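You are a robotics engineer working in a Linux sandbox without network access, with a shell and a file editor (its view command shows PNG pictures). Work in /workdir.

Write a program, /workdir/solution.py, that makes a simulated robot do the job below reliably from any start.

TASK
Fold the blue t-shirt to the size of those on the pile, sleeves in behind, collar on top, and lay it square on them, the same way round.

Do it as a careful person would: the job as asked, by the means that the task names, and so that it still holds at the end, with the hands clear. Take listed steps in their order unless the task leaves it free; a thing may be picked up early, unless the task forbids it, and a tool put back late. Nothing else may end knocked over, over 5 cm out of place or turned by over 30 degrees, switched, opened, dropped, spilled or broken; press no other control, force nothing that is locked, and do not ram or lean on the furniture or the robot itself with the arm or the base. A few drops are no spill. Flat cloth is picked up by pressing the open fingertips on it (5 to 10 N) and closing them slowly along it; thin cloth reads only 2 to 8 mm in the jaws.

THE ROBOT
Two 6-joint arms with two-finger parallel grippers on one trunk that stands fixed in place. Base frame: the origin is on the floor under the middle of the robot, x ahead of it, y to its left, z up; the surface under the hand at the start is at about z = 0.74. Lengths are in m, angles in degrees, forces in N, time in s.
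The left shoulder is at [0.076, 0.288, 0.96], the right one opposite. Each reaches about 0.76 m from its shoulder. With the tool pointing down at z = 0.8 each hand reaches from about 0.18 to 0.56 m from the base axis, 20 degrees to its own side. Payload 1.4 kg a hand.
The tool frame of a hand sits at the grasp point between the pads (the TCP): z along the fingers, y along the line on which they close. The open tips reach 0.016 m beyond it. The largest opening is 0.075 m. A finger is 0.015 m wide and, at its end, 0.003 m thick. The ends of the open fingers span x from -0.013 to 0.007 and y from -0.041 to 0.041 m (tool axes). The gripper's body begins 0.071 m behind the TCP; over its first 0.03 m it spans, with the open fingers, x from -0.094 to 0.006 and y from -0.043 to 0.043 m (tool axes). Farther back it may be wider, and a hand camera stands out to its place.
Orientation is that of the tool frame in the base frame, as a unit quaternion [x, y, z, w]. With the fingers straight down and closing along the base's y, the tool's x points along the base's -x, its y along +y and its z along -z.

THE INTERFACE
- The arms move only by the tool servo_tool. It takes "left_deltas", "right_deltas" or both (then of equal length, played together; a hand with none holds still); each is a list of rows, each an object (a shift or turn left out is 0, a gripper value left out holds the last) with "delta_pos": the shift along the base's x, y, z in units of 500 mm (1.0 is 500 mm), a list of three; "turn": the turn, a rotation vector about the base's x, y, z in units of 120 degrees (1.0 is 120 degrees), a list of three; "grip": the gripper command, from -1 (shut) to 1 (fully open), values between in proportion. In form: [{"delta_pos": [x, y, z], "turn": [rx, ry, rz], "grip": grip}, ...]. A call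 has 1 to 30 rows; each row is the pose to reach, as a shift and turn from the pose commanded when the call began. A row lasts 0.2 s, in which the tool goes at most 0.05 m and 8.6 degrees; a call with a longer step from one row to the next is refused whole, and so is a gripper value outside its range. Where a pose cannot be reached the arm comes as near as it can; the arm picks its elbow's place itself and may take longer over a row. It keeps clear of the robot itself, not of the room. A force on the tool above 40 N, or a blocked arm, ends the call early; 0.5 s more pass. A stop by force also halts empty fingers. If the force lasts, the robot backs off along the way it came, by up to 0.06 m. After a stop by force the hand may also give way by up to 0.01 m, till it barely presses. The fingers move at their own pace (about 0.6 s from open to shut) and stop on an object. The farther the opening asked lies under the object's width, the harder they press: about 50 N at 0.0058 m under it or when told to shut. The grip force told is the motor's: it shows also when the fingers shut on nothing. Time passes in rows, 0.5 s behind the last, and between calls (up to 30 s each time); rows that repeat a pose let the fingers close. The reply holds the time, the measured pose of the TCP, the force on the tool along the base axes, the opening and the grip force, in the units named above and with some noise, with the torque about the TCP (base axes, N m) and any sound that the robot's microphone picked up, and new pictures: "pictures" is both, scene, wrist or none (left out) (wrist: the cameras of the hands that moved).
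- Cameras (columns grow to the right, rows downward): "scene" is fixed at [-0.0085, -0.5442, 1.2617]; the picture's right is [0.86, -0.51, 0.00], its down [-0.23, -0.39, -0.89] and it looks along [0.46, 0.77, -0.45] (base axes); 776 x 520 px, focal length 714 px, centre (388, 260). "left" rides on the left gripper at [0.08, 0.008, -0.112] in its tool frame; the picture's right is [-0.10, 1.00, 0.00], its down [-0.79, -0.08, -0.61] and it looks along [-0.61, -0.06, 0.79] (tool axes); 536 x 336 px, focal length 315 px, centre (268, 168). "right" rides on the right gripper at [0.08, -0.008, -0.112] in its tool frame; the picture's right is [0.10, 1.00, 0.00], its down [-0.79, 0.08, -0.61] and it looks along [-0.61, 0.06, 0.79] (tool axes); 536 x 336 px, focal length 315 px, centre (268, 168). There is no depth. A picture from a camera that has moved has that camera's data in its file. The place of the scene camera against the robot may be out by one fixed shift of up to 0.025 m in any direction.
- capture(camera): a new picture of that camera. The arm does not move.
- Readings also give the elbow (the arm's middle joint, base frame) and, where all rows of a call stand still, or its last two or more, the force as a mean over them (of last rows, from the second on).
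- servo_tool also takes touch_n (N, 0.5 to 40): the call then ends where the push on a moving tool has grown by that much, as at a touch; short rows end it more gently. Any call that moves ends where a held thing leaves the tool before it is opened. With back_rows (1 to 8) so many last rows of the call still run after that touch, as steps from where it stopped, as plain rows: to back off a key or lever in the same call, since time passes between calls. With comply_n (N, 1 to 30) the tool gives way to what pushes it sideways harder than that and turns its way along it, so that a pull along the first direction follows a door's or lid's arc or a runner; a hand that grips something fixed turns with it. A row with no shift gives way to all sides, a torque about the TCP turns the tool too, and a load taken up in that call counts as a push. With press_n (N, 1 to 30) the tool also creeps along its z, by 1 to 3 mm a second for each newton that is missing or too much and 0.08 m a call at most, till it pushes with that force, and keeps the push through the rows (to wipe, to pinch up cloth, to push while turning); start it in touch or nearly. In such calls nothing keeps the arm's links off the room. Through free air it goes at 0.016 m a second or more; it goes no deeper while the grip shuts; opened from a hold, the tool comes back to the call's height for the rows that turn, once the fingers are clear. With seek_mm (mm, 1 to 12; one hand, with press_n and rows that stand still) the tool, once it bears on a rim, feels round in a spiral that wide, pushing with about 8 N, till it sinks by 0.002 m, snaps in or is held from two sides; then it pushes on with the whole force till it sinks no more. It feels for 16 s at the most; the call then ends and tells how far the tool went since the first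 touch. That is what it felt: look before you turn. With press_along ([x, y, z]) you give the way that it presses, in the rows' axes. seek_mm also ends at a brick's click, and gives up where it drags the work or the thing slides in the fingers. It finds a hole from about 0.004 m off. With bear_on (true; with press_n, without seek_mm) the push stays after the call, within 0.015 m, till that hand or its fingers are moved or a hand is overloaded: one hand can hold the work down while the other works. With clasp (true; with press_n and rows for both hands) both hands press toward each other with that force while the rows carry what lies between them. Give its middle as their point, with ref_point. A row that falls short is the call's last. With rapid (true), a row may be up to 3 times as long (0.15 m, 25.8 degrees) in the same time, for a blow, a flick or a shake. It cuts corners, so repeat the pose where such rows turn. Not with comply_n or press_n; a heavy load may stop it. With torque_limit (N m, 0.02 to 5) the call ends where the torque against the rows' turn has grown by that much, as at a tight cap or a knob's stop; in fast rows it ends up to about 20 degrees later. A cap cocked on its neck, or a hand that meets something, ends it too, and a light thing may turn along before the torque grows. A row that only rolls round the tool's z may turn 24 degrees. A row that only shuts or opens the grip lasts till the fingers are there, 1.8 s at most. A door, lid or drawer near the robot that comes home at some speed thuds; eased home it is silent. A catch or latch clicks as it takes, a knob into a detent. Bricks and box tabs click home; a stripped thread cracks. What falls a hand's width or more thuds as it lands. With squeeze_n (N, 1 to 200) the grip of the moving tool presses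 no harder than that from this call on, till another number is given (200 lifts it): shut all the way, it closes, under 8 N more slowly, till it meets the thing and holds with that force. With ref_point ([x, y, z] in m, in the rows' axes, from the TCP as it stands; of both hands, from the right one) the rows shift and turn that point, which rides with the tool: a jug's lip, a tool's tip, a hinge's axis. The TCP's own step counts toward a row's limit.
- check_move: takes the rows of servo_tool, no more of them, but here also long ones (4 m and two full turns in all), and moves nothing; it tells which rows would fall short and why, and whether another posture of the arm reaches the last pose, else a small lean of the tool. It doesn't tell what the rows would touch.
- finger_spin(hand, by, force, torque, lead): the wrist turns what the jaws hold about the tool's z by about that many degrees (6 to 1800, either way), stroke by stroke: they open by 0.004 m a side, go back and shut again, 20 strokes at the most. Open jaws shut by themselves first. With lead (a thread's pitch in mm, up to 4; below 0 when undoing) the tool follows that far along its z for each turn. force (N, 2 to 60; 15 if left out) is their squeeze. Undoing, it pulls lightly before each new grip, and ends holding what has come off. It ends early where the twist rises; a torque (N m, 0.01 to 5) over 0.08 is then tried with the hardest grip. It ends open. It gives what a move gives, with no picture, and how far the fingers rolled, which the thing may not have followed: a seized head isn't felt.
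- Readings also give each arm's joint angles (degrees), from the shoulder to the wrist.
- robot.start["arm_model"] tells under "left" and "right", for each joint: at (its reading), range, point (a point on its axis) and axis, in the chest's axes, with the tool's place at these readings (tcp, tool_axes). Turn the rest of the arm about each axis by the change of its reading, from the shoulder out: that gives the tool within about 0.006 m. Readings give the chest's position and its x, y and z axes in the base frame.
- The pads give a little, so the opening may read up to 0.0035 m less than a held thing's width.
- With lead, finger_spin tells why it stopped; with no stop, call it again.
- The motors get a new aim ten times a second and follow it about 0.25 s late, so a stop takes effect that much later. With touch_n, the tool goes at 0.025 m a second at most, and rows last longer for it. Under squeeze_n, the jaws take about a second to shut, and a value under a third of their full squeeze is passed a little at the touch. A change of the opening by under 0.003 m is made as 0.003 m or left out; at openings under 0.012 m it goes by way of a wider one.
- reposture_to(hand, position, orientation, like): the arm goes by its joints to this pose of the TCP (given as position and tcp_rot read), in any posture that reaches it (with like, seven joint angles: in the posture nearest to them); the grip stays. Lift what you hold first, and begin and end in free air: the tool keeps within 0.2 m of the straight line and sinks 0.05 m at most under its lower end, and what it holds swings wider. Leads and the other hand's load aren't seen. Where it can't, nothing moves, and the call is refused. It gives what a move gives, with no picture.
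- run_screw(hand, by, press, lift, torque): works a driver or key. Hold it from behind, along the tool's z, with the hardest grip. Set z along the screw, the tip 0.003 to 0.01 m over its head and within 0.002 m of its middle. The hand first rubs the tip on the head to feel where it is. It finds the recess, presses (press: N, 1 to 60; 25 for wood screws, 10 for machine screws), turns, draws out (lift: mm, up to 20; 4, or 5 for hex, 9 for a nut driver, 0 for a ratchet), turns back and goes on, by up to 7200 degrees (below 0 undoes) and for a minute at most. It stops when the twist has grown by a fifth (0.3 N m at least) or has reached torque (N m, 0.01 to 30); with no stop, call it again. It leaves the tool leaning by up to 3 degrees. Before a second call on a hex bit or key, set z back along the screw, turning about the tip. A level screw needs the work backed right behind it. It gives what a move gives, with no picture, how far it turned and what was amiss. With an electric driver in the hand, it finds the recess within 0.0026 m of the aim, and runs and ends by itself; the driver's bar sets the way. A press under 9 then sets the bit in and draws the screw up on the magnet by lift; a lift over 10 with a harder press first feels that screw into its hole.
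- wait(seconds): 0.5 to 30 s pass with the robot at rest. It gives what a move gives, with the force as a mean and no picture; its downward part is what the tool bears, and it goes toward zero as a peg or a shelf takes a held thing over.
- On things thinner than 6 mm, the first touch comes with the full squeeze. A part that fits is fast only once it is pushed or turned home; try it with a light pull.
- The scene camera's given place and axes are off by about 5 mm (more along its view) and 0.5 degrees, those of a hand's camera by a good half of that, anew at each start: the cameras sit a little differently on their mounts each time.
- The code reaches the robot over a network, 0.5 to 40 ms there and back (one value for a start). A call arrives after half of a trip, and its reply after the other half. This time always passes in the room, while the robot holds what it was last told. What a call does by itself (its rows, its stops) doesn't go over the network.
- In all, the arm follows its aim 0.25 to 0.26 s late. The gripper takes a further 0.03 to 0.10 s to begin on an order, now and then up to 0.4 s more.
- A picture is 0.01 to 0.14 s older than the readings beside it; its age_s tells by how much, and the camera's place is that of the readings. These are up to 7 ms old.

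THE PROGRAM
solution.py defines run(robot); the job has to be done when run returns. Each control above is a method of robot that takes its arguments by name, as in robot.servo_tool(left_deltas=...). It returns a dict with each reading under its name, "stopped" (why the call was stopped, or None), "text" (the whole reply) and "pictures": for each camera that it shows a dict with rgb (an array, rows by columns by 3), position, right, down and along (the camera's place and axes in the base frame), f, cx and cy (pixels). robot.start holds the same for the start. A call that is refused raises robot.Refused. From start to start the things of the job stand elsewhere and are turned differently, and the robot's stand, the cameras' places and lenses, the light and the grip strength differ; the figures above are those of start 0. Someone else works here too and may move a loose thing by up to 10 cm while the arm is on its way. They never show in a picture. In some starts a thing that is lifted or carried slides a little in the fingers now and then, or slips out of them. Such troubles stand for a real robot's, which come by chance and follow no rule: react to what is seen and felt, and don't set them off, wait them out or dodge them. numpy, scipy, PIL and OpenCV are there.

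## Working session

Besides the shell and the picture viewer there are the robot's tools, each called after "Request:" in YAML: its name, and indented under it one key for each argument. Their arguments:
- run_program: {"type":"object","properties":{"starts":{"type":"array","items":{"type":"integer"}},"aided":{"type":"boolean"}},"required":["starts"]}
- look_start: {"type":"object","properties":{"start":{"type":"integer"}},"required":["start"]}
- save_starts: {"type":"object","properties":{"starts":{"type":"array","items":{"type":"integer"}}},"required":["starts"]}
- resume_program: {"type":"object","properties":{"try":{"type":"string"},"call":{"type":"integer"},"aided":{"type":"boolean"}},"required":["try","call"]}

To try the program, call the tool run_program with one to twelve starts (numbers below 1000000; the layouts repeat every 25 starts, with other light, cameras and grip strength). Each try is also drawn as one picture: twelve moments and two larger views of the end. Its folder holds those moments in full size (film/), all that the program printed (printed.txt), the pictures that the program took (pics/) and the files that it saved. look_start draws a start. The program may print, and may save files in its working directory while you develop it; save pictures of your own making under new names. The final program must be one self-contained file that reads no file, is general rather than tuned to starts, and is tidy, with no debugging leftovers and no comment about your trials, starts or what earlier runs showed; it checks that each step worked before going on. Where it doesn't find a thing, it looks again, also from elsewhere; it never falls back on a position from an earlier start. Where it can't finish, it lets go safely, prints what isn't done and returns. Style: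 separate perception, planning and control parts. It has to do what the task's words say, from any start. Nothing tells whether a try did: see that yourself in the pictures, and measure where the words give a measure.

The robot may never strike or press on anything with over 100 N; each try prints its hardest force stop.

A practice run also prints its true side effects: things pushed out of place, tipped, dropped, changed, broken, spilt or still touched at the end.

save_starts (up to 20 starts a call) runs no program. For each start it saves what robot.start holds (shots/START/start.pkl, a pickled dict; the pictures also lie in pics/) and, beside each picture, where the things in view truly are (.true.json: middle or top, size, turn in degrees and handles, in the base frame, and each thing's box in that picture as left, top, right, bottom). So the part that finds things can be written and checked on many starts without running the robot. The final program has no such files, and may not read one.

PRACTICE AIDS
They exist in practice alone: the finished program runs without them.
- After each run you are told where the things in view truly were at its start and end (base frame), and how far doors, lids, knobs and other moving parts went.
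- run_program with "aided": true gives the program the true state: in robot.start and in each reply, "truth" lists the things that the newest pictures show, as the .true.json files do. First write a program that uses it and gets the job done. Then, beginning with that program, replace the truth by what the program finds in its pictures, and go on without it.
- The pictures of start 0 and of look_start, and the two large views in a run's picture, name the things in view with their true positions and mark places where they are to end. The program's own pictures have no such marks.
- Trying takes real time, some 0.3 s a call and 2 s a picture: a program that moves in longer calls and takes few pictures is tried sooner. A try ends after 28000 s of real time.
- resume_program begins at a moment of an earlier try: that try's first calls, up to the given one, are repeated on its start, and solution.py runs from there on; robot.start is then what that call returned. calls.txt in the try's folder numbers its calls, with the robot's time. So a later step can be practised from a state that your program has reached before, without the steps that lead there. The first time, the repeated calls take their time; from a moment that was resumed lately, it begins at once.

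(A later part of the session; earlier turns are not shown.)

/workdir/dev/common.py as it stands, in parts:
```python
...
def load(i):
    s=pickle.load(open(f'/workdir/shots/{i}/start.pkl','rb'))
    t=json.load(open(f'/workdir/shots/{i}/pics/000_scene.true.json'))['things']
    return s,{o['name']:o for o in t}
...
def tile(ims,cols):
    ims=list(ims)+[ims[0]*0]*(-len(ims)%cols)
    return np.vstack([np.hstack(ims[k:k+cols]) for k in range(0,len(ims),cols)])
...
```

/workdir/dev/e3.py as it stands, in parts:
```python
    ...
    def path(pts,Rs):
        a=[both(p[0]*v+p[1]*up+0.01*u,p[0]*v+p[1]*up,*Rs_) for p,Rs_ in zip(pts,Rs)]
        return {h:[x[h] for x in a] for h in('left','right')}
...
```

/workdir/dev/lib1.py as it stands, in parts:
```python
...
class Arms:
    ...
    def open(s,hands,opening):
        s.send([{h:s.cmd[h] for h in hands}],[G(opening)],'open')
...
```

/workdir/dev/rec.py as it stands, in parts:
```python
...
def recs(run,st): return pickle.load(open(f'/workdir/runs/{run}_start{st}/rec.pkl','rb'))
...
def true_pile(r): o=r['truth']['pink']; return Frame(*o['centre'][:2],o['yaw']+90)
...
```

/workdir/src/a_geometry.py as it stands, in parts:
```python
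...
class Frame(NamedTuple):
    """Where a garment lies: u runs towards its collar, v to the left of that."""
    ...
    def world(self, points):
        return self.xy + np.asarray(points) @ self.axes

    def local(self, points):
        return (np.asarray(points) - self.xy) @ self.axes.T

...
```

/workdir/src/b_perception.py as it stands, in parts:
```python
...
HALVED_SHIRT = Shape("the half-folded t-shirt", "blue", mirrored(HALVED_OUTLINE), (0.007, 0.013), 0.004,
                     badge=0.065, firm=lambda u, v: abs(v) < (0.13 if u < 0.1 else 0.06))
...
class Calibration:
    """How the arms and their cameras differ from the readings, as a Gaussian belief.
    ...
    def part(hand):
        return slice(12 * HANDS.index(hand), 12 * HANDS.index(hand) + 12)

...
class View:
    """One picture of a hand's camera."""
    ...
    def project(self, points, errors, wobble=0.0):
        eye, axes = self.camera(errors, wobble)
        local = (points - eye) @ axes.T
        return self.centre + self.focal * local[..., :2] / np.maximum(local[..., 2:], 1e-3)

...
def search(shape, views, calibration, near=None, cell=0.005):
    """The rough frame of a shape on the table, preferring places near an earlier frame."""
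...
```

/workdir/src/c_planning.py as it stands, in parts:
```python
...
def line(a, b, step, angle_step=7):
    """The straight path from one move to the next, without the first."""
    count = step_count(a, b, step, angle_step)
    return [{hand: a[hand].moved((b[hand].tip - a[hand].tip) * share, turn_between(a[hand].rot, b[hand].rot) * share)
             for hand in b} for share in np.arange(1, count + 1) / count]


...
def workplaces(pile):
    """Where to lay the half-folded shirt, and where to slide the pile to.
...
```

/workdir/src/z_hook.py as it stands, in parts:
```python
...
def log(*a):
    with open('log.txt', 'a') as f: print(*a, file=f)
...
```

```bash
cd /workdir && cat src/e_job.py src/y_vars.py src/z_hook.py build.sh dev/rec.py
```

```text
# ======================================================================================
# Job
# ======================================================================================

class Job:
    LOOKOUTS = [(0.38, -0.45), (0.42, 0.0), (0.4, -0.25), (0.42, 0.2)]
    GLANCES = [(0, 0), (0.04, -0.05), (-0.04, 0.05)]

    def __init__(self, robot):
        self.calibration = Calibration()
        self.arms = Arms(robot, self.calibration)
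        self.first_views = [View(robot.start, hand) for hand in HANDS]

    # ---- looking

    def overhead(self, hand, xy):
        self.arms.rest(*(other for other in HANDS if other != hand))
        self.arms.fly({hand: viewpoint(hand, xy)})
        return self.arms.view(hand)

    def survey(self, shape):
        """Find a shape roughly, before the arms are calibrated."""
        frame = locate(shape, self.first_views, Calibration(), adjust=True)
        for xy in self.LOOKOUTS:
            if frame is None:
                frame = locate(shape, [self.overhead("right" if xy[1] <= 0 else "left", xy)], Calibration(), adjust=True)
        if frame is None:
            raise Unfinished(f"{shape.name} was not found")
        return frame

    def inspect(self, shape, near, hands):
        """Find a shape from overhead; where that fails, from other places round it and over the table."""
        places = [near.world((shape.middle, 0)) + glance for glance in self.GLANCES] if near else []
        for xy in places + self.LOOKOUTS:
            frame = locate(shape, [self.overhead(hand, xy) for hand in hands], self.calibration, near)
            if frame:
                return frame
        raise Unfinished(f"{shape.name} was not found")

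    def confirm(self, shape, frame, hands, adjust=False):
        return locate(shape, [self.arms.view(hand) for hand in hands], self.calibration, frame, adjust)

    # ---- steps

    def take(self, move, opening, least):
        """Pinch the cloth with both hands; a hand that catches too few layers tries again."""
        todo = dict(move)
        for force in (7, 8, 9):
            self.arms.pinch(todo, opening, force)
            todo = {hand: move[hand] for hand in todo if self.arms.gap(hand) < least[hand]}
            if not todo or force == 9:
                break
            self.arms.grip(todo, 0.02)
            self.arms.go(raised(todo, 0.03), step=0.015)

    def fold_in_half(self, shirt, target):
        for height, span in ((0.15, 0.34), (0.05, 0.286)):
            self.arms.fly(half_fold_grip(shirt)._replace(height=height, span=span).move())
            shirt = self.confirm(FLAT_SHIRT, shirt, HANDS, adjust=True) or shirt
        grip = half_fold_grip(shirt)
        self.take(grip.move(), 0.06, dict.fromkeys(HANDS, 0.0024))
        carry, lay = half_fold_paths(grip, target)
        if not (self.arms.follow(carry, settle=2) and self.arms.follow(lay, settle=1)):
            raise Unfinished("lost")
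        self.arms.release(-target.axes[0], 0, 0.05)

    def slide_pile(self, pile, goal):
        way = np.sign(pile.local(goal.xy)[1])
        self.arms.fly(pusher(pile, way, 0.03, 0.12))
        self.confirm(PILE, pile, ["right"])
        self.arms.go(pusher(pile, way, 0.03, 0.03))
        self.arms.go(pusher(pile, way, 0.03, 0.011), step=0.01, settle=1)
        self.arms.go(pusher(goal, way, 0, 0.011), step=0.018, settle=1)
        self.arms.go(pusher(goal, way, 0.025, 0.02), pusher(goal, way, 0.03, 0.16))

    def fold_onto_pile(self, halved, pile):
        grip = side_fold_grip(halved)
        self.arms.fly({"left": grip._replace(height=0.12).move()["left"]})
        self.arms.fly(grip._replace(height=0.06).move())
        self.confirm(HALVED_SHIRT, halved, HANDS)
        self.take(grip.move(), 0.065, {"left": 0.0036, "right": 0.0026})
        carry, lay = side_fold_paths(grip, pile)
        if not self.arms.follow(carry, settle=5):
            raise Unfinished("lost")
        self.confirm(PILE, pile, HANDS)
        if not self.arms.follow(lay, settle=1):
            raise Unfinished("lost")
        self.arms.release(pile.axes[1], PILE_HEIGHT + 0.003, 0.06)

    def do(self):
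        shirt = self.survey(FLAT_SHIRT)
        self.arms.fly(half_fold_grip(shirt)._replace(height=0.24, span=0.42).move())
        shirt = self.confirm(FLAT_SHIRT, shirt, HANDS, adjust=True) or shirt
        home = self.inspect(PILE, None, ["right"])
        halved, station = workplaces(home)
        self.fold_in_half(shirt, halved)
        home = self.inspect(PILE, home, ["right"])
        self.slide_pile(home, station._replace(x=home.x, angle=home.angle))
        pile = self.inspect(PILE, station, HANDS[::-1])
        halved = self.inspect(HALVED_SHIRT, halved, HANDS)
        self.fold_onto_pile(halved, pile)
        self.overhead("left", pile.xy)
        self.overhead("right", pile.xy)
        self.slide_pile(pile, home)
        self.overhead("right", home.xy)


def run(robot):
    Job(robot).do()
VARS={}


# ---- development hook
import os, sys, time, pickle, traceback
np.set_printoptions(suppress=True, linewidth=200, precision=1)
def log(*a):
    with open('log.txt', 'a') as f: print(*a, file=f)
TRUTH = {}; REC = []; T0 = time.time()
def note(reading):
    for o in reading.get('truth') or []:
        for k in ('blue', 'pink', 'cream'):
            if k in o['name']: TRUTH[k] = o
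_call = Arms._call
def call(s, commands, openings=None, **kw):
    ok = _call(s, commands, openings, **kw); L = s.reading; s.n = getattr(s, 'n', 0) + 1
    names = [f.name for f in traceback.extract_stack()[:-1] if f.name not in ('follow', 'go', '<module>', 'run', 'do', '<listcomp>')][-3:]
    t = '#%d t=%.0f %s' % (s.n, L['time_s'], '.'.join(names))
    for h in commands[0]:
        p = read_pose(L, h); t += ' | %s %s e%s Fz %.1f gap %.4f %.0fN' % (h[0], (s.where(h).tip * 1000 - (0, 0, 740)).round(), ((p.tip - s.sent[h].tip) * 1000).round(), s.push_down(h), s.gap(h), L[h + '_grasp_force'])
    log(' '.join(t.split()))
    for l in L['text'].split('\n'):
        if not l.startswith(('left_', 'right_', 'chest', 'time_s', 'left joints allow', 'right joints allow', 'pictures', 'stops so')): log('  >>', l)
    return ok
Arms._call = call
_view = Arms.view
def view(s, hand):
    L = s.robot.capture(camera=hand); note(L); L = {**s.reading, 'pictures': L['pictures']}; v = View(L, hand); v.index = len(REC)
    REC.append(dict(hand=hand, reading=L, mean=s.calibration.mean.copy(), cov=s.calibration.covariance.copy(), truth=dict(TRUTH), by=[f.name for f in traceback.extract_stack()[-5:-1]])); return v
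Arms.view = view
_fit = fit; FITS = []
def fit(*a):
    g = _fit(*a); FITS.append(g); return g
_locate = locate
def locate(shape, views, calibration, near=None, adjust=False):
    FITS.clear(); f = _locate(shape, views, calibration, near, adjust); t = ''
    g = max(FITS, key=lambda s: s.support)
    if shape is FLAT_SHIRT and 'blue' in TRUTH:
        c = np.array(TRUTH['blue']['own_corners'])[:, :2]; hem = (c[0] + c[1]) / 2; T = Frame(*hem, bearing(TRUTH['blue']['neck'][:2] - hem))
        t = 'err %s %.1f' % (T.local(g.frame.world((.22, 0))) * 1000 - (220, 0), g.frame.angle - T.angle)
    if shape is PILE and 'pink' in TRUTH: t = 'err %s %.1f' % ((g.frame.xy - TRUTH['pink']['centre'][:2]) * 1000, g.frame.angle - TRUTH['pink']['yaw'] - 90)
    if shape is HALVED_SHIRT and 'blue' in TRUTH: t = 'neck %s' % (g.frame.local(TRUTH['blue']['neck'][:2]) * 1000)
    log('LOC', shape.name, [getattr(v, 'index', -1) for v in views], 'ok' if f else 'NONE', '(%.3f %.3f %.1f)' % g.frame, 'sup %.2f spread %.1f' % (g.support, g.spread * 1000), t)
    if adjust and f: log('   cal', calibration.mean[:6], calibration.mean[9:12] * 1000, calibration.mean[12:18], calibration.mean[21:] * 1000)
    return f
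_run = run
def run(robot):
    st = int(os.getcwd().split('start')[-1].split('_')[0]); note(robot.start)
    if st in VARS: log('VAR', VARS[st])
    for k, x in VARS.get(st, {}).items():
        if k in LAY: LAY[k] = x
        else: globals()[k] = x
    try: _run(robot)
    except Exception: log(traceback.format_exc()); print('EXC')
    pickle.dump(REC, open('rec.pkl', 'wb')); log('wall %.0f' % (time.time() - T0))
#!/bin/sh
cd /workdir
if [ "$1" = final ]; then cat src/[a-e]_*.py > solution.py; else cat src/[a-e]_*.py src/y_vars.py src/z_hook.py > solution.py; fi
python -c "import solution"
import sys,os; sys.path.insert(0,'/workdir/dev'); from common import *
exec(''.join(open('/workdir/src/'+f).read() for f in sorted(os.listdir('/workdir/src')) if f[0] in 'abc'))
np.set_printoptions(suppress=True,precision=1,linewidth=200)
def recs(run,st): return pickle.load(open(f'/workdir/runs/{run}_start{st}/rec.pkl','rb'))
def calib(r):
    c=Calibration(); c.mean=r['mean'].copy(); c.covariance=r['cov'].copy(); return c
def true_pile(r): o=r['truth']['pink']; return Frame(*o['centre'][:2],o['yaw']+90)
def true_shirt(r): o,n=shirt_frame(r['truth']['blue']); return Frame(*o,bearing(n))
def overlay(r,shape,frame,mean=None,w=390,tag=''):
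    v=View(r['reading'],r['hand']); im=r['reading']['pictures'][r['hand']]['rgb'][...,::-1].copy(); mean=r['mean'] if mean is None else mean
    if shape is not None:
        for q in v.project(shape.silhouette(frame,v.eye)[0],mean[Calibration.part(r['hand'])]): cv2.circle(im,tuple(np.clip(q,-9999,9999).astype(int).tolist()),2,(0,0,255),-1)
    im=cv2.resize(im[::-1,::-1],(w,w*336//536),interpolation=cv2.INTER_AREA); cv2.putText(im,tag+' '+r['hand'][0],(3,14),0,.5,(0,255,255),1); return im
```

```bash
cd /workdir && ls runs | tail -30 && ls runs/027_start53 && cat runs/027_start53/log.txt | cut -c1-260 && python -c "
import pickle
R=pickle.load(open('runs/027_start53/rec.pkl','rb'))
print(R[-1]['truth'])
"
```

```text
021_start53
021_start78
022_start128
022_start14
022_start15
022_start153
022_start178
022_start53
023_start128
023_start14
023_start15
023_start153
023_start178
023_start53
023_start6
023_start7
026_start1011
026_start1012
026_start1034
026_start13
026_start14
026_start15
026_start4
026_start53
027_start1012
027_start1034
027_start13
027_start15
027_start4
027_start53
calls.txt
film
film.png
log.txt
pics
printed.txt
rec.pkl
solution.py
LOC the blue t-shirt [-1, -1] ok (0.299 0.014 22.5) sup 0.90 spread 1.2 err [-0.5 -0.9] -2.1
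   cal [ 0.6 -4.2  3.3 -4.4 -2.1  2.1] [ 0.2 -0.  -1.4] [-0.9  1.4 -1.1  1.5  0.4  4.6] [-0.2 -0.1  0.4]
#1 t=5 _run_module_as_main._run_code.fly | l [421. 291. 240.] e[-0. -0. 0.] Fz -2.5 gap 0.0750 0N | r [580. -95. 242.] e[-2. 1. 2.] Fz -1.0 gap 0.0750 0N
LOC the blue t-shirt [0, 1] ok (0.298 0.015 21.8) sup 0.84 spread 1.1 err [-0.9 -2.2] -2.7
   cal [ 1.1 -3.7  3.7 -5.3 -2.6  3.6] [ 0.1  0.3 -0.5] [-0.5  0.4 -1.2  2.5 -0.3  5.2] [-0.2  0.  -0.8]
#2 t=9 overhead.rest.fly | l [272. 319. 239.] e[ 2. -1. -1.] Fz 1.8 gap 0.0750 0N
#3 t=12 inspect.overhead.fly | r [ 376. -459. 207.] e[ 0. 1. -3.] Fz 0.8 gap 0.0750 0N
LOC the pile [2] NONE (0.365 -0.338 -3.1) sup 0.42 spread 32.4 err [-11.9  -3.1] -4.1
#4 t=16 inspect.overhead.fly | r [399. -31. 211.] e[-1. -1. -0.] Fz -1.0 gap 0.0750 0N
LOC the pile [3] NONE (0.473 0.100 -21.3) sup 0.11 spread 18.8 err [ 95.5 434.7] -22.3
#5 t=19 inspect.overhead.fly | r [ 405. -259. 208.] e[ 3. 2. -1.] Fz -0.2 gap 0.0750 0N
LOC the pile [4] ok (0.375 -0.335 -0.1) sup 0.79 spread 2.2 err [-2.2 -0.3] -1.1
#6 t=22 _run_code.fold_in_half.fly | l [439. 256. 152.] e[1. 1. 3.] Fz -0.6 gap 0.0750 0N | r [563. -61. 143.] e[-2. 0. -7.] Fz 0.5 gap 0.0750 0N
LOC the blue t-shirt [5, 6] ok (0.306 0.010 22.5) sup 0.83 spread 1.0 err [ 5.  -7.3] -2.1
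   cal [ 0.7 -3.6  4.  -6.3 -2.6  2.5] [-0.4 -0.1 -0.1] [-0.4  0.4 -0.9  1.5 -0.6  5.9] [-0.4 -0.4 -0.1]
#7 t=25 _run_code.fold_in_half.fly | l [456. 227. 52.] e[2. 1. 3.] Fz -0.1 gap 0.0750 0N | r [566. -38. 51.] e[ 2. -0. 1.] Fz 0.5 gap 0.0750 0N
LOC the blue t-shirt [7, 8] ok (0.306 0.011 22.3) sup 0.93 spread 1.4 err [ 5.2 -7.3] -2.2
   cal [ 0.6 -4.   5.  -7.1 -2.3  2.2] [-0.5 -0.4 -0.7] [-1.1  0.7 -1.2  1.7 -0.1  5.5] [-0.6 -0.9  0.1]
#8 t=26 fold_in_half.take.pinch | l [455. 228. 23.] e[1. 1. 2.] Fz 0.4 gap 0.0600 0N | r [567. -38. 28.] e[ 3. -0. 5.] Fz 0.7 gap 0.0600 0N
#9 t=29 fold_in_half.take.pinch | l [455. 228. 7.] e[15. -2. 23.] Fz 10.4 gap 0.0600 0N | r [566. -39. 4.] e[21. 10. 39.] Fz 8.0 gap 0.0598 0N
#10 t=38 fold_in_half.take.pinch | l [457. 228. 8.] e[0. 0. 0.] Fz 0.7 gap 0.0076 0N | r [555. -34. 8.] e[0. 0. 0.] Fz 0.9 gap 0.0073 0N
  >> stopped in row 7 (left hand): the held thing left the tool; the commanded pose is now the measured one
#11 t=39 fold_in_half.take.pinch | l [457. 228. 7.] e[17. -2. 23.] Fz 12.3 gap 0.0076 1N | r [556. -36. 3.] e[12. 13. 38.] Fz 9.2 gap 0.0076 1N
#12 t=40 take.pinch.grip | l [457. 228. 7.] e[17. -2. 23.] Fz 11.4 gap 0.0032 39N | r [556. -35. 3.] e[12. 14. 38.] Fz 9.7 gap 0.0030 39N
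#13 t=41 take.pinch.grip | l [457. 228. 7.] e[17. -2. 23.] Fz 11.3 gap 0.0032 40N | r [556. -35. 3.] e[12. 14. 38.] Fz 9.7 gap 0.0030 39N
#14 t=45 _run_module_as_main._run_code.fold_in_half | l [435. 283. 237.] e[ 2. -4. -3.] Fz 1.2 gap 0.0032 39N | r [651. 99. 233.] e[-6. -0. -7.] Fz -1.2 gap 0.0030 38N
#15 t=49 _run_module_as_main._run_code.fold_in_half | l [301. 126. 23.] e[ 3. -0. 1.] Fz 1.4 gap 0.0032 39N | r [523. -57. 21.] e[ 1. 4. -1.] Fz 0.5 gap 0.0029 38N
#16 t=50 fold_in_half.release.grip | l [301. 126. 23.] e[ 3. -0. 1.] Fz 0.4 gap 0.0203 0N | r [523. -59. 21.] e[ 0. 2. -0.] Fz 0.5 gap 0.0198 0N
#17 t=52 _run_code.fold_in_half.release | l [272. 95. 12.] e[7. 7. 3.] Fz 2.9 gap 0.0203 0N | r [493. -98. 5.] e[ 3. 2. -4.] Fz 0.4 gap 0.0198 0N
#18 t=53 _run_code.fold_in_half.release | l [266. 91. 164.] e[-0. 3. -4.] Fz -1.3 gap 0.0203 0N | r [ 489. -102. 161.] e[-1. -2. -8.] Fz -3.1 gap 0.0198 0N
#19 t=56 overhead.rest.fly | l [270. 320. 238.] e[-1. 0. -2.] Fz -3.5 gap 0.0750 0N
#20 t=59 inspect.overhead.fly | r [ 376. -345. 205.] e[ 3. 0. -4.] Fz 0.4 gap 0.0750 0N
LOC the pile [9] ok (0.386 -0.340 -3.0) sup 0.55 spread 2.9 err [ 8.7 -5. ] -4.0
#21 t=66 _run_code.slide_pile.fly | r [ 385. -470. 120.] e[ 2. -2. -0.] Fz 0.6 gap 0.0750 0N
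LOC the pile [10] ok (0.374 -0.339 -3.1) sup 0.65 spread 2.8 err [-3.1 -3.9] -4.1
#22 t=67 _run_module_as_main._run_code.slide_pile | r [ 385. -471. 29.] e[ 2. -3. -1.] Fz 2.2 gap 0.0750 0N
#23 t=68 _run_module_as_main._run_code.slide_pile | r [ 385. -471. 9.] e[ 2. -2. -2.] Fz 0.9 gap 0.0750 0N
#24 t=72 _run_module_as_main._run_code.slide_pile | r [ 386. -255. 6.] e[ 1. -6. -5.] Fz -0.6 gap 0.0750 0N
#25 t=73 _run_module_as_main._run_code.slide_pile | r [ 382. -281. 153.] e[-1. -2. -7.] Fz -1.2 gap 0.0750 0N
#26 t=80 inspect.overhead.fly | r [ 381. -172. 200.] e[ 0. -1. -5.] Fz -1.1 gap 0.0750 0N
#27 t=81 inspect.overhead.fly | r [ 380. -162. 204.] e[-0. -2. -5.] Fz 0.4 gap 0.0750 0N
#28 t=86 overhead.rest.fly | r [ 272. -321. 237.] e[ 2. -1. -3.] Fz 1.4 gap 0.0750 0N
#29 t=91 inspect.overhead.fly | l [352. -96. 213.] e[-1. 3. 0.] Fz -0.9 gap 0.0750 0N
LOC the pile [11, 12] ok (0.388 -0.149 -2.0) sup 0.55 spread 2.0 err [9.8 5. ] -3.0
#30 t=94 inspect.overhead.fly | l [452. 144. 238.] e[-0. 1. -3.] Fz 0.7 gap 0.0750 0N
#31 t=98 overhead.rest.fly | l [272. 320. 239.] e[ 2. 0. -1.] Fz 1.2 gap 0.0750 0N
#32 t=104 inspect.overhead.fly | r [422. 39. 246.] e[ 0. -4. -4.] Fz -2.2 gap 0.0750 0N
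LOC the half-folded t-shirt [13, 14] ok (0.398 0.039 47.8) sup 0.66 spread 4.7 neck [193.3  25.8]
#33 t=107 _run_code.fold_onto_pile.fly | l [447. 229. 121.] e[-1. 0. 2.] Fz 0.1 gap 0.0750 0N
#34 t=111 _run_code.fold_onto_pile.fly | l [449. 233. 61.] e[1. 4. 2.] Fz 0.2 gap 0.0750 0N | r [345. 113. 60.] e[ 0. -1. 0.] Fz 1.1 gap 0.0750 0N
LOC the half-folded t-shirt [15, 16] NONE (0.396 0.024 58.3) sup 0.90 spread 8.0 neck [209.4  -3.4]
#35 t=112 fold_onto_pile.take.pinch | l [448. 231. 25.] e[1. 2. 2.] Fz 2.6 gap 0.0650 0N | r [346. 115. 27.] e[ 1. -0. 1.] Fz 0.8 gap 0.0650 0N
#36 t=116 fold_onto_pile.take.pinch | l [448. 231. 8.] e[13. -1. 21.] Fz 9.9 gap 0.0648 0N | r [346. 116. 9.] e[15. 24. 35.] Fz 11.5 gap 0.0650 0N
#37 t=124 fold_onto_pile.take.pinch | l [457. 222. 8.] e[ 22. -10. 20.] Fz 8.5 gap 0.0032 50N | r [348. 119. 9.] e[17. 27. 35.] Fz 11.4 gap 0.0083 10N
#38 t=125 take.pinch.grip | l [457. 222. 8.] e[ 22. -10. 20.] Fz 8.6 gap 0.0032 50N | r [348. 119. 9.] e[17. 27. 35.] Fz 10.9 gap 0.0083 10N
#39 t=125 take.pinch.grip | l [457. 222. 8.] e[ 22. -10. 20.] Fz 8.9 gap 0.0032 50N | r [348. 119. 9.] e[17. 27. 35.] Fz 10.7 gap 0.0083 10N
#40 t=128 fold_onto_pile.take.grip | l [454. 226. 8.] e[19. -6. 20.] Fz 9.0 gap 0.0203 0N
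#41 t=129 _run_code.fold_onto_pile.take | l [445. 230. 28.] e[-3. 1. -4.] Fz -1.3 gap 0.0203 0N
#42 t=130 fold_onto_pile.take.pinch | l [450. 230. 25.] e[2. 1. 2.] Fz 1.4 gap 0.0650 0N
#43 t=133 fold_onto_pile.take.pinch | l [448. 229. 8.] e[16. -3. 23.] Fz 11.5 gap 0.0648 0N
#44 t=136 fold_onto_pile.take.pinch | l [456. 220. 8.] e[ 23. -12. 22.] Fz 9.0 gap 0.0037 37N
#45 t=137 take.pinch.grip | l [456. 220. 8.] e[ 23. -12. 22.] Fz 10.0 gap 0.0037 37N
#46 t=138 take.pinch.grip | l [456. 220. 8.] e[ 23. -12. 22.] Fz 9.7 gap 0.0037 37N
#47 t=145 _run_module_as_main._run_code.fold_onto_pile | l [ 452. -115. 369.] e[-3. 3. -2.] Fz -0.3 gap 0.0036 38N | r [ 300. -116. 397.] e[ 3. -2. -5.] Fz 0.8 gap 0.0076 7N
#48 t=145 _run_module_as_main._run_code.fold_onto_pile | l [ 452. -115. 369.] e[-3. 3. -2.] Fz -0.0 gap 0.0036 38N | r [ 300. -116. 397.] e[ 3. -2. -5.] Fz 0.3 gap 0.0076 7N
LOC the pile [17, 18] NONE (0.368 -0.154 -1.0) sup 0.30 spread 7.4 err [-10.3  -0.5] -2.0
#49 t=152 _run_module_as_main._run_code.fold_onto_pile | l [453. -93. 72.] e[-2. -5. 4.] Fz 1.0 gap 0.0036 38N | r [298. -86. 65.] e[-1. -2. -3.] Fz -0.2 gap 0.0076 7N
#50 t=153 fold_onto_pile.release.grip | l [453. -91. 71.] e[-2. -3. 3.] Fz 0.3 gap 0.0196 0N | r [299. -86. 65.] e[ 0. -2. -3.] Fz 0.6 gap 0.0196 0N
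#51 t=155 _run_code.fold_onto_pile.release | l [455. -28. 50.] e[-2. 0. -4.] Fz -0.3 gap 0.0196 0N | r [302. -28. 51.] e[ 1. -4. -3.] Fz 1.1 gap 0.0196 0N
#52 t=156 _run_code.fold_onto_pile.release | l [454. -27. 208.] e[-1. 0. -4.] Fz 2.7 gap 0.0196 0N | r [302. -26. 206.] e[ 1. -2. -8.] Fz -1.5 gap 0.0196 0N
#53 t=159 overhead.rest.fly | r [ 272. -322. 235.] e[ 2. -2. -5.] Fz 1.1 gap 0.0750 0N
#54 t=164 _run_code.overhead.fly | l [351. -82. 245.] e[ 0. -1. -0.] Fz -0.0 gap 0.0750 0N
#55 t=170 overhead.rest.fly | l [272. 321. 239.] e[ 2. 1. -1.] Fz 0.4 gap 0.0750 0N
#56 t=174 _run_code.overhead.fly | r [ 392. -162. 206.] e[-0. -3. -3.] Fz 0.1 gap 0.0750 0N
#57 t=177 _run_code.slide_pile.fly | r [396. -24. 118.] e[ 0. -3. -2.] Fz -0.1 gap 0.0750 0N
LOC the pile [21] NONE (0.394 -0.139 -2.1) sup 0.28 spread 5.9 err [15.6 15.2] -3.1
#58 t=178 _run_module_as_main._run_code.slide_pile | r [400. -22. 30.] e[ 3. -1. -0.] Fz 0.0 gap 0.0750 0N
#59 t=179 _run_module_as_main._run_code.slide_pile | r [399. -21. 11.] e[ 2. -0. 0.] Fz 1.0 gap 0.0750 0N
#60 t=182 _run_module_as_main._run_code.slide_pile | r [ 397. -237. 5.] e[ 2. 5. -6.] Fz -0.4 gap 0.0750 0N
#61 t=184 _run_module_as_main._run_code.slide_pile | r [ 396. -214. 153.] e[-1. -2. -7.] Fz -0.4 gap 0.0750 0N
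#62 t=186 _run_code.overhead.fly | r [ 387. -351. 204.] e[ 2. -0. -5.] Fz 0.3 gap 0.0750 0N
wall 509
{'blue': {'name': 'blue t-shirt', 'centre': [0.329, -0.32, 0.791], 'corners': [[0.245, -0.419, 0.782], [0.441, -0.416, 0.791], [0.463, -0.242, 0.783], [0.253, -0.208, 0.774]], 'top_z': 0.814, 'own_corners': [[0.418, -0.314, 0.783], [0.373, -0.316, 0.785], [0.374, -0.321, 0.783], [0.301, -0.368, 0.798]], 'lies_open': 0.31, 'neck': [0.457, -0.297, 0.783]}, 'pink': {'name': 'folded pink t-shirt', 'centre': [0.373, -0.335, 0.771], 'size': [0.189, 0.229, 0.021], 'yaw': -92.0, 'tilt': 0, 'foot_top_z': [0.761, 0.782]}, 'cream': {'name': 'folded cream t-shirt', 'centre': [0.382, -0.335, 0.75], 'size': [0.189, 0.229, 0.021], 'yaw': -93.0, 'tilt': 0, 'foot_top_z': [0.738, 0.762]}}
```

```bash
cd /workdir && ls dev && cat dev/common.py dev/p3.py dev/top.py dev/views.py dev/fake.py
```

```text
c1.py
common.py
e1.py
e10.py
e11.py
e12.py
e13.py
e14.py
e15.py
e16.py
e2.py
e3.py
e4.py
e5.py
e6.py
e7.py
e8.py
e9.py
fake.py
kin.py
lib0.py
lib1.py
mont.py
p1.py
p2.py
p3.py
p4.py
r1.py
r2.py
r3.py
r4.py
rec.py
sum.sh
t1.py
t2.py
top.py
views.py
zoom.py
import json,pickle,numpy as np,cv2
def load(i):
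    s=pickle.load(open(f'/workdir/shots/{i}/start.pkl','rb'))
    t=json.load(open(f'/workdir/shots/{i}/pics/000_scene.true.json'))['things']
    return s,{o['name']:o for o in t}
def project(p,P):
    d=np.asarray(P,float)-np.asarray(p['position'])
    z=d@np.asarray(p['along'])
    return np.stack([p['cx']+p['f']*(d@np.asarray(p['right']))/z,p['cy']+p['f']*(d@np.asarray(p['down']))/z],-1),z
def shirt_pose(o):
    c=np.array(o['centre'][:2]); n=np.array(o['neck'][:2]); d=n-c
    return c,np.arctan2(d[1],d[0])
def rect(p,origin,ang,ur,vr,res,z=0.742):
    u=np.arange(ur[1],ur[0],-res); v=np.arange(vr[1],vr[0],-res)
    U,V=np.meshgrid(u,v,indexing='ij')
    X=origin[0]+U*np.cos(ang)-V*np.sin(ang); Y=origin[1]+U*np.sin(ang)+V*np.cos(ang)
    px,zz=project(p,np.stack([X,Y,np.full_like(X,z)],-1))
    px[zz<0.01]=-10
    return cv2.remap(np.ascontiguousarray(p['rgb']),px[...,0].astype('f4')-0.5,px[...,1].astype('f4')-0.5,cv2.INTER_LINEAR)
def loadpic(path):
    p=json.load(open(path[:-4]+'.json')); p['rgb']=cv2.imread(path)[...,::-1].copy(); return p
def grid(im,ur,vr,res,step=0.05):
    im=im.copy(); ov=im.copy()
    for u in np.arange(np.ceil(ur[0]/step)*step,ur[1],step): cv2.line(ov,(0,int((ur[1]-u)/res)),(5000,int((ur[1]-u)/res)),(255,255,255),1)
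    for v in np.arange(np.ceil(vr[0]/step)*step,vr[1],step): cv2.line(ov,(int((vr[1]-v)/res),0),(int((vr[1]-v)/res),5000),(255,255,255),1)
    return cv2.addWeighted(im,0.7,ov,0.3,0)
def tile(ims,cols):
    ims=list(ims)+[ims[0]*0]*(-len(ims)%cols)
    return np.vstack([np.hstack(ims[k:k+cols]) for k in range(0,len(ims),cols)])
OUT=[(0,.1665),(.26,.165),(.245,.205),(.344,.252),(.405,.137),(.435,.066),(.449,.054),(.434,0)]
OUT=np.array(OUT+[(u,-v) for u,v in OUT[-2::-1]])
def shirt_frame(o):
    c=np.array(o['own_corners'])[:,:2]; hem=(c[0]+c[1])/2; n=np.array(o['neck'][:2])-hem; return hem,n/np.linalg.norm(n)
def place(pts,o,n,z):
    pts=np.asarray(pts,float); W=o+pts[:,:1]*n+pts[:,1:2]*np.array([-n[1],n[0]]); return np.c_[W,np.full(len(W),z)]
import pickle,sys,numpy as np
sys.path.insert(0,'/workdir/dev'); from common import *
from lib1 import chain,TIP,UP
from scipy.spatial.transform import Rotation
from scipy.optimize import least_squares
np.set_printoptions(suppress=True,precision=2,linewidth=200)
D=pickle.load(open('v/cal.pkl','rb')); keys=list(D)
def proj(v,P,e):
    P=(P-v['tip']-e[3:])@Rotation.from_rotvec(e[:3]).as_matrix()+v['tip']; q=(P-v['o'])@v['A'].T; return v['c']+v['f']*q[:,:2]/q[:,2:]
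for k in keys:
    for v in D[k]:
        q,_,P,A=chain(k[1],v['tip'],v['R']); v['J']=np.vstack([A.T,np.cross(A,v['tip']-P).T]); v['q']=q
        com=v['tip']-0.11*v['R'][:,2]-0.02*v['R'][:,0]
        tq=lambda p,j:np.cross(A[j],p-P[j])@-UP
        v['tau']=np.array([0,(1.0*tq(P[2],1)+1.0*tq(P[3],1)+1.0*tq(com,1)),(1.0*tq(P[3],2)+1.0*tq(com,2)),tq(com,3),tq(com,4),tq(com,5)])*9.8
        P,q,n=v['obs']; r=((proj(v,P,v['e'])-q)*n).sum(1); g=np.abs(r)<2; v['obs']=(P[g],q[g],n[g])
        if k[0]==31: print(k,v['q'].round(),v['tau'])
use=[0,1,2,6,7,8,3,5]
def res(x,sj,sm,sv):
    out=[]; c=x[:6]; K=x[6:12]; B=x[12:18]; dz,grow=x[18:20]; y=x[20:].reshape(len(keys),-1)
    for k,yy in zip(keys,y):
        for i in use:
            v=D[k][i]; d=np.radians(c+K*v['tau']+B*np.tanh(v['tau']/0.05)+yy[:6]); e=v['J']@d
            w=v['R']@np.radians(yy[6:9]); e[:3]+=w; e[3:]+=v['R']@yy[9:12]/1000+np.cross(w,v['tip']-v['o'])
            P,q,n=v['obs']; r=((proj(v,P+UP*dz/1000,e)-q)*n).sum(1)+grow; out.append(r/2)
        out+=[yy[:6]/sj,yy[6:9]/0.3,yy[9:12]/sm]
    out+=[c/2,K/1,B/1]
    return np.concatenate(out)
x=np.zeros(20+12*len(keys))
r=least_squares(res,x,args=(1,2.5,0),loss='soft_l1',max_nfev=15); x=r.x
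print('c',x[:6],'K',x[6:12],'B',x[12:18],x[18:20],'rms px',np.median(np.abs(r.fun))*2*1.48)
for k,y in zip(keys,x[20:].reshape(len(keys),-1)): print(k,y)
"""top.py RUN cam idx x y ang z size starts... : rectified view round (x,y), grid 2.5 cm ticks, nominal 0.189x0.229 box about the blue blob"""
import sys,glob,numpy as np,cv2
sys.path.insert(0,'/workdir/dev'); from common import *
run,cam=sys.argv[1:3]; idxs=[int(i) for i in sys.argv[3].split(',')]; x,y,ang,z,size=map(float,sys.argv[4:9]); ims=[]
N=390
for s in sys.argv[9:]:
  for idx in idxs:
    fs=sorted(glob.glob(f'/workdir/runs/{run}_start{s}/pics/*_{cam}.png'))
    try: p=loadpic(fs[idx])
    except IndexError: ims.append(np.zeros((N,N,3),'u1')); continue
    res=size/N; im=np.ascontiguousarray(rect(p,(x,y),np.radians(ang),(-size/2,size/2),(-size/2,size/2),res,z)[:N,:N,::-1])
    f=im.astype(float); m=((f[...,0]>1.25*f[...,2]+8)&(f[...,0]>1.1*f[...,1])).astype('u1')
    m=cv2.morphologyEx(m,cv2.MORPH_OPEN,np.ones((3,3),'u1')); cs=cv2.findContours(m,cv2.RETR_EXTERNAL,cv2.CHAIN_APPROX_NONE)[0]
    t=''
    if cs:
        c=max(cs,key=cv2.contourArea); R=cv2.minAreaRect(c); cv2.polylines(im,[cv2.boxPoints(R).astype(int)],True,(0,0,255),1); t='%.3f x %.3f'%tuple(sorted(np.array(R[1])*res))
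    cv2.putText(im,f'{s} {t}',(3,16),0,0.55,(0,255,255),2); cv2.line(im,(5,N-8),(5+int(0.1/res),N-8),(255,255,255),2); ims.append(im)
cv2.imwrite('/workdir/v/a.png',tile(ims,min(len(ims),4 if len(ims)!=6 else 3)))
"""top-down rectified views from the wrist cameras (nominal calibration): rows = starts, cols = chosen picture sets"""
import sys,glob,re,numpy as np,cv2
sys.path.insert(0,'/workdir/dev'); from common import *
run=sys.argv[1]; idx=[int(i) for i in sys.argv[2].split(',')]; cams=sys.argv[3].split(','); w=int(sys.argv[4]); starts=sys.argv[5:]
ims=[]
for s in starts:
    for i in idx:
        for cam in cams:
            fs=sorted(glob.glob(f'/workdir/runs/{run}_start{s}/pics/*_{cam}.png'))
            try: f=fs[i]; im=cv2.imread(f)
            except IndexError: f='none'; im=np.zeros((336,536,3),'u1')
            if cam!='scene': im=im[::-1,::-1]
            im=cv2.resize(im,(w,int(w*336/536)),interpolation=cv2.INTER_AREA); cv2.putText(im,f'{s} {f.split("/")[-1][:-4]}',(3,14),0,0.5,(0,255,255),1); ims.append(im)
n=len(idx)*len(cams)
cv2.imwrite('/workdir/v/a.png',tile(ims,n if n>=3 else n*(4//n)))
"""dry run of the job with a kinematic stand-in for the robot: checks row limits and reach"""
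import sys,os; sys.path.insert(0,'/workdir/dev'); sys.path.insert(0,'/workdir'); from common import *
import lib1
src=''.join(open('/workdir/src/'+f).read() for f in sorted(os.listdir('/workdir/src')) if f[0] in 'abcde'); exec(src)
class Fake:
    class Refused(Exception): pass
    def __init__(s,i):
        s.start,s.t=load(i); s.L=dict(s.start); s.L['text']=''; s.L['stopped']=None; s.n=0; s.i=i; s.lim={}
        for h in HANDS:
            for o in json.load(open(f'/workdir/shots/{i}/pics/000_{h}.true.json'))['things']: s.t[o['name']]=o
    def servo_tool(s,**a):
        import traceback; tag='.'.join([f.name for f in traceback.extract_stack()[:-1] if f.name not in('follow','go','_call','<module>','do','<listcomp>')][-3:])
        s.n+=1; s.L=dict(s.L); T={}
        for h in HANDS:
            p0=np.array(s.L[h+'_position']); r0=Rotation.from_quat(s.L[h+'_tcp_rot']).as_matrix(); p,r=p0,r0
            rows=a.get(h+'_deltas',[]); assert len(rows)<=30; T[h]=[]
            for row in rows:
                q,rq=p0+np.array(row['delta_pos'])*.5,turn(np.array(row['turn'])*120)@r0
                assert np.linalg.norm(q-p)<=.05 and np.linalg.norm(turn_between(r,rq))<=8.6,(tag,q-p); p,r=q,rq
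                Q,D,_,_=lib1.chain(h,p+TIP*r[:,2],r); cam=p+r@(.08,0,-.112)
                if D>.513 or abs(Q[3])>88 or abs(Q[5])>116 or abs(Q[4])>85 or (cam[0]<.2 and cam[2]<.95): s.lim[(s.n,tag,h)]=(Q.round(),round(D,3),cam.round(2))
                if 'grip' in row: s.L[h+'_finger_gap']=max(.005,(row['grip']+1)/2*.075)
            s.L[h+'_position']=p.tolist(); s.L[h+'_tcp_rot']=Rotation.from_matrix(r).as_quat().tolist(); s.L[h+'_wrist_force']=[0,0,8]
        return s.L
    def capture(s,camera): return s.L
for i in map(int,sys.argv[1:]):
    R=Fake(i); o,n=shirt_frame(R.t['blue t-shirt']); P=Frame(*R.t['folded pink t-shirt']['centre'][:2],1)
    def locate(shape,views,cal,near=None,adjust=False): return Frame(*o,bearing(n)) if shape is FLAT_SHIRT else near or P
    search=lambda *a:P; Arms.view=lambda s,h:None
    Job(R).do(); print(i,R.n,'calls',[np.round(f,3).tolist() for f in workplaces(P)])
    for k,v in R.lim.items(): print('   ',k,*v)
```

```bash
cd /workdir && cat > dev/fin.py <<'EOF'
"""fin.py RUN idx,idx starts... : top-down view of the packet in the pile's true frame + numbers from the truth"""
import sys; sys.path.insert(0,'/workdir/dev'); from rec import *
run=sys.argv[1]; idxs=[int(i) for i in sys.argv[2].split(',')]; ims=[]; N=360; size=0.36; res=size/N
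for st in sys.argv[3:]:
    R=recs(run,st)
    for i in idxs:
        r=R[i]; P=true_pile(r); v=View(r['reading'],r['hand'])
        U,V=np.meshgrid(np.linspace(size/2,-size/2,N),np.linspace(size/2,-size/2,N),indexing='ij')
        W=P.world(np.dstack([U,V])); px=v.project(np.dstack([W,np.full((N,N),0.79)]),r['mean'][Calibration.part(r['hand'])]).astype('f4')-.5
        im=np.ascontiguousarray(cv2.remap(np.ascontiguousarray(r['reading']['pictures'][r['hand']]['rgb']),px[...,0],px[...,1],cv2.INTER_LINEAR)[...,::-1])
        q=lambda uv:(int((size/2-uv[1])/res),int((size/2-uv[0])/res))
        cv2.rectangle(im,q((.1145,.0945)),q((-.1145,-.0945)),(255,255,255),1)
        b=r['truth']['blue']; C=P.local(np.array(b['corners'])[:,:2])
        cv2.polylines(im,[np.array([q(c) for c in C])],True,(0,0,255),1); cv2.circle(im,q(P.local(b['neck'][:2])),4,(0,255,255),-1)
        for c in b['own_corners']: cv2.circle(im,q(P.local(c[:2])),3,(0,255,0),-1)
        cv2.putText(im,f'{st} {i} {r["hand"][0]}',(3,14),0,.5,(0,255,255),1); ims.append(im)
    print(st,'corners',(C*1000).round().tolist(),'neck',(P.local(b['neck'][:2])*1000).round(),'top',b['top_z'],'zc',[c[2] for c in b['corners']],'own z',[c[2] for c in b['own_corners']])
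cv2.imwrite('/workdir/v/a.png',tile(ims,min(len(ims),4)))
EOF
python dev/fin.py 027 -3,-1 13 53 15 1012 1034
```

```text
13 corners [[-129.0, -117.0], [73.0, -108.0], [84.0, 76.0], [-120.0, 89.0]] neck [89. -1.] top 0.811 zc [0.758, 0.757, 0.793, 0.803] own z [0.783, 0.773, 0.783, 0.788]
53 corners [[-125.0, -88.0], [71.0, -79.0], [87.0, 96.0], [-124.0, 123.0]] neck [83. 41.] top 0.814 zc [0.782, 0.791, 0.783, 0.774] own z [0.783, 0.785, 0.783, 0.798]
15 corners [[-128.0, -97.0], [68.0, -101.0], [84.0, 99.0], [-108.0, 115.0]] neck [84. 11.] top 0.808 zc [0.772, 0.782, 0.787, 0.79] own z [0.791, 0.783, 0.783, 0.787]
1012 corners [[-143.0, -118.0], [53.0, -104.0], [82.0, 105.0], [-116.0, 116.0]] neck [83. 10.] top 0.805 zc [0.754, 0.764, 0.789, 0.776] own z [0.783, 0.744, 0.785, 0.783]
1034 corners [[-132.0, -103.0], [70.0, -115.0], [92.0, 78.0], [-106.0, 74.0]] neck [ 94. -20.] top 0.812 zc [0.778, 0.779, 0.798, 0.798] own z [0.784, 0.783, 0.783, 0.79]
```

View /workdir/v/a.png

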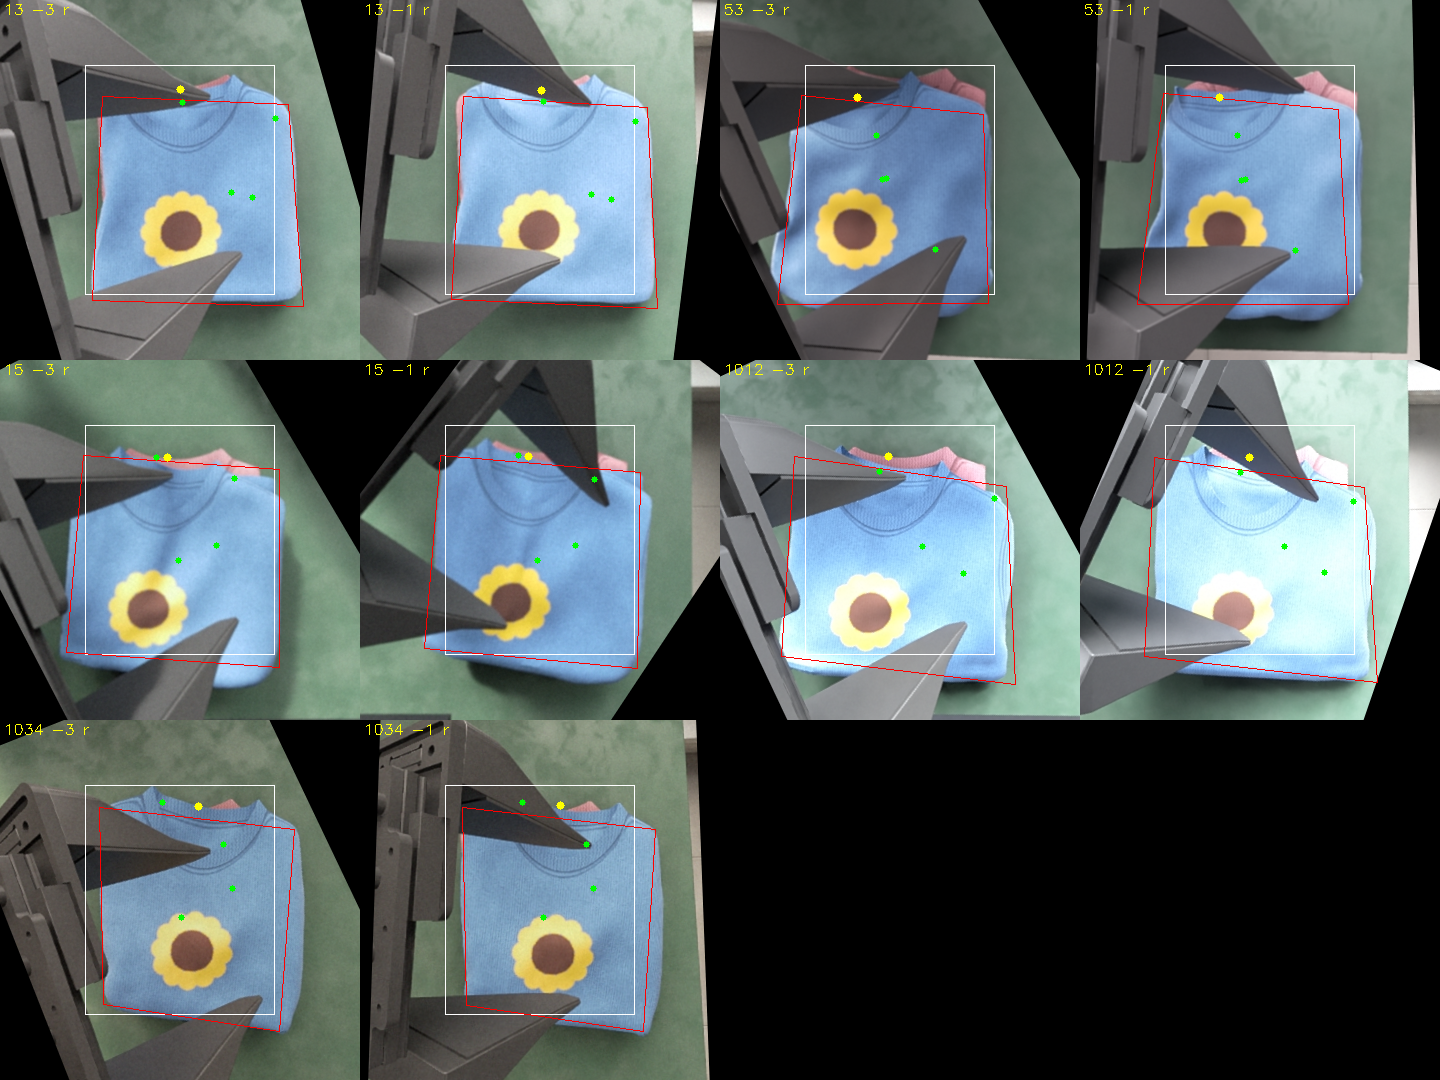

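```bash
cd /workdir && cat > dev/half.py <<'EOF'
"""half.py RUN starts... : overhead views of the halved shirt, rectified in the frame it was meant to have"""
import sys,re; sys.path.insert(0,'/workdir/dev'); from rec import *
run=sys.argv[1]; ims=[]; N=360; size=0.46; res=size/N
for st in sys.argv[2:]:
    R=recs(run,st); L=open(f'/workdir/runs/{run}_start{st}/log.txt').read()
    m=re.search(r'LOC the pile \[\d+\] ok \((\S+) (\S+) (\S+)\)',L); T=workplaces(Frame(*map(float,m.groups())))[0]
    m=re.search(r'LOC the half-folded t-shirt \[(\d+), (\d+)\] \S+ \((\S+) (\S+) (\S+)\)',L); E=Frame(*map(float,m.groups()[2:]))
    for i in map(int,m.groups()[:2]):
        r=R[i]; v=View(r['reading'],r['hand'])
        U,V=np.meshgrid(.1+np.linspace(size/2,-size/2,N),np.linspace(size/2,-size/2,N),indexing='ij')
        px=v.project(np.dstack([T.world(np.dstack([U,V])),np.full((N,N),0.752)]),r['mean'][Calibration.part(r['hand'])]).astype('f4')-.5
        im=np.ascontiguousarray(cv2.remap(np.ascontiguousarray(r['reading']['pictures'][r['hand']]['rgb']),px[...,0],px[...,1],cv2.INTER_LINEAR)[...,::-1])
        q=lambda uv:(int((size/2-uv[1])/res),int((size/2+.1-uv[0])/res))
        cv2.line(im,q((0,.17)),q((0,-.17)),(255,255,255),1); cv2.line(im,q((0,0)),q((.23,0)),(255,255,255),1)
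        b=r['truth']['blue']; cv2.circle(im,q(T.local(b['neck'][:2])),3,(0,255,255),-1)
        for c in b['own_corners']: cv2.circle(im,q(T.local(c[:2])),3,(0,255,0),-1)
        for p in T.local(E.world(HALVED_SHIRT.points)): cv2.circle(im,q(p),1,(0,0,255),-1)
        cv2.putText(im,f'{st} {i} {r["hand"][0]}',(3,14),0,.5,(0,255,255),1); ims.append(im)
    print(st,'target',np.round(T,3),'neck',(T.local(b['neck'][:2])*1000).round(),'own',(T.local(np.array(b['own_corners'])[:,:2])*1000).round().tolist(),'top',b['top_z'])
cv2.imwrite('/workdir/v/a.png',tile(ims,min(len(ims),4)))
EOF
python dev/half.py 027 4 13 53 15 1012 1034; ls runs/026*/rec.pkl
```

```text
4 target [ 0.4 -0.  50. ] neck [172. -17.] own [[168.0, 157.0], [146.0, -171.0], [51.0, -178.0], [100.0, 174.0]] top 0.779
13 target [ 0.4  0.1 35. ] neck [191.  -1.] own [[180.0, 164.0], [166.0, -165.0], [81.0, -174.0], [86.0, 178.0]] top 0.768
53 target [ 0.4  0.  50. ] neck [192.  32.] own [[139.0, 164.0], [167.0, -141.0], [98.0, -170.0], [89.0, 188.0]] top 0.78
15 target [ 0.4 -0.  50. ] neck [175. -15.] own [[175.0, 156.0], [167.0, -169.0], [59.0, -192.0], [76.0, 216.0]] top 0.77
1012 target [ 0.4 -0.  50. ] neck [187. -24.] own [[179.0, 153.0], [161.0, -175.0], [56.0, -194.0], [113.0, 180.0]] top 0.781
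1034 target [ 0.4  0.  50. ] neck [173. -28.] own [[186.0, 138.0], [153.0, -183.0], [48.0, -198.0], [81.0, 172.0]] top 0.769
runs/026_start1011/rec.pkl
runs/026_start1012/rec.pkl
runs/026_start1034/rec.pkl
runs/026_start13/rec.pkl
runs/026_start14/rec.pkl
runs/026_start15/rec.pkl
runs/026_start4/rec.pkl
runs/026_start53/rec.pkl
```

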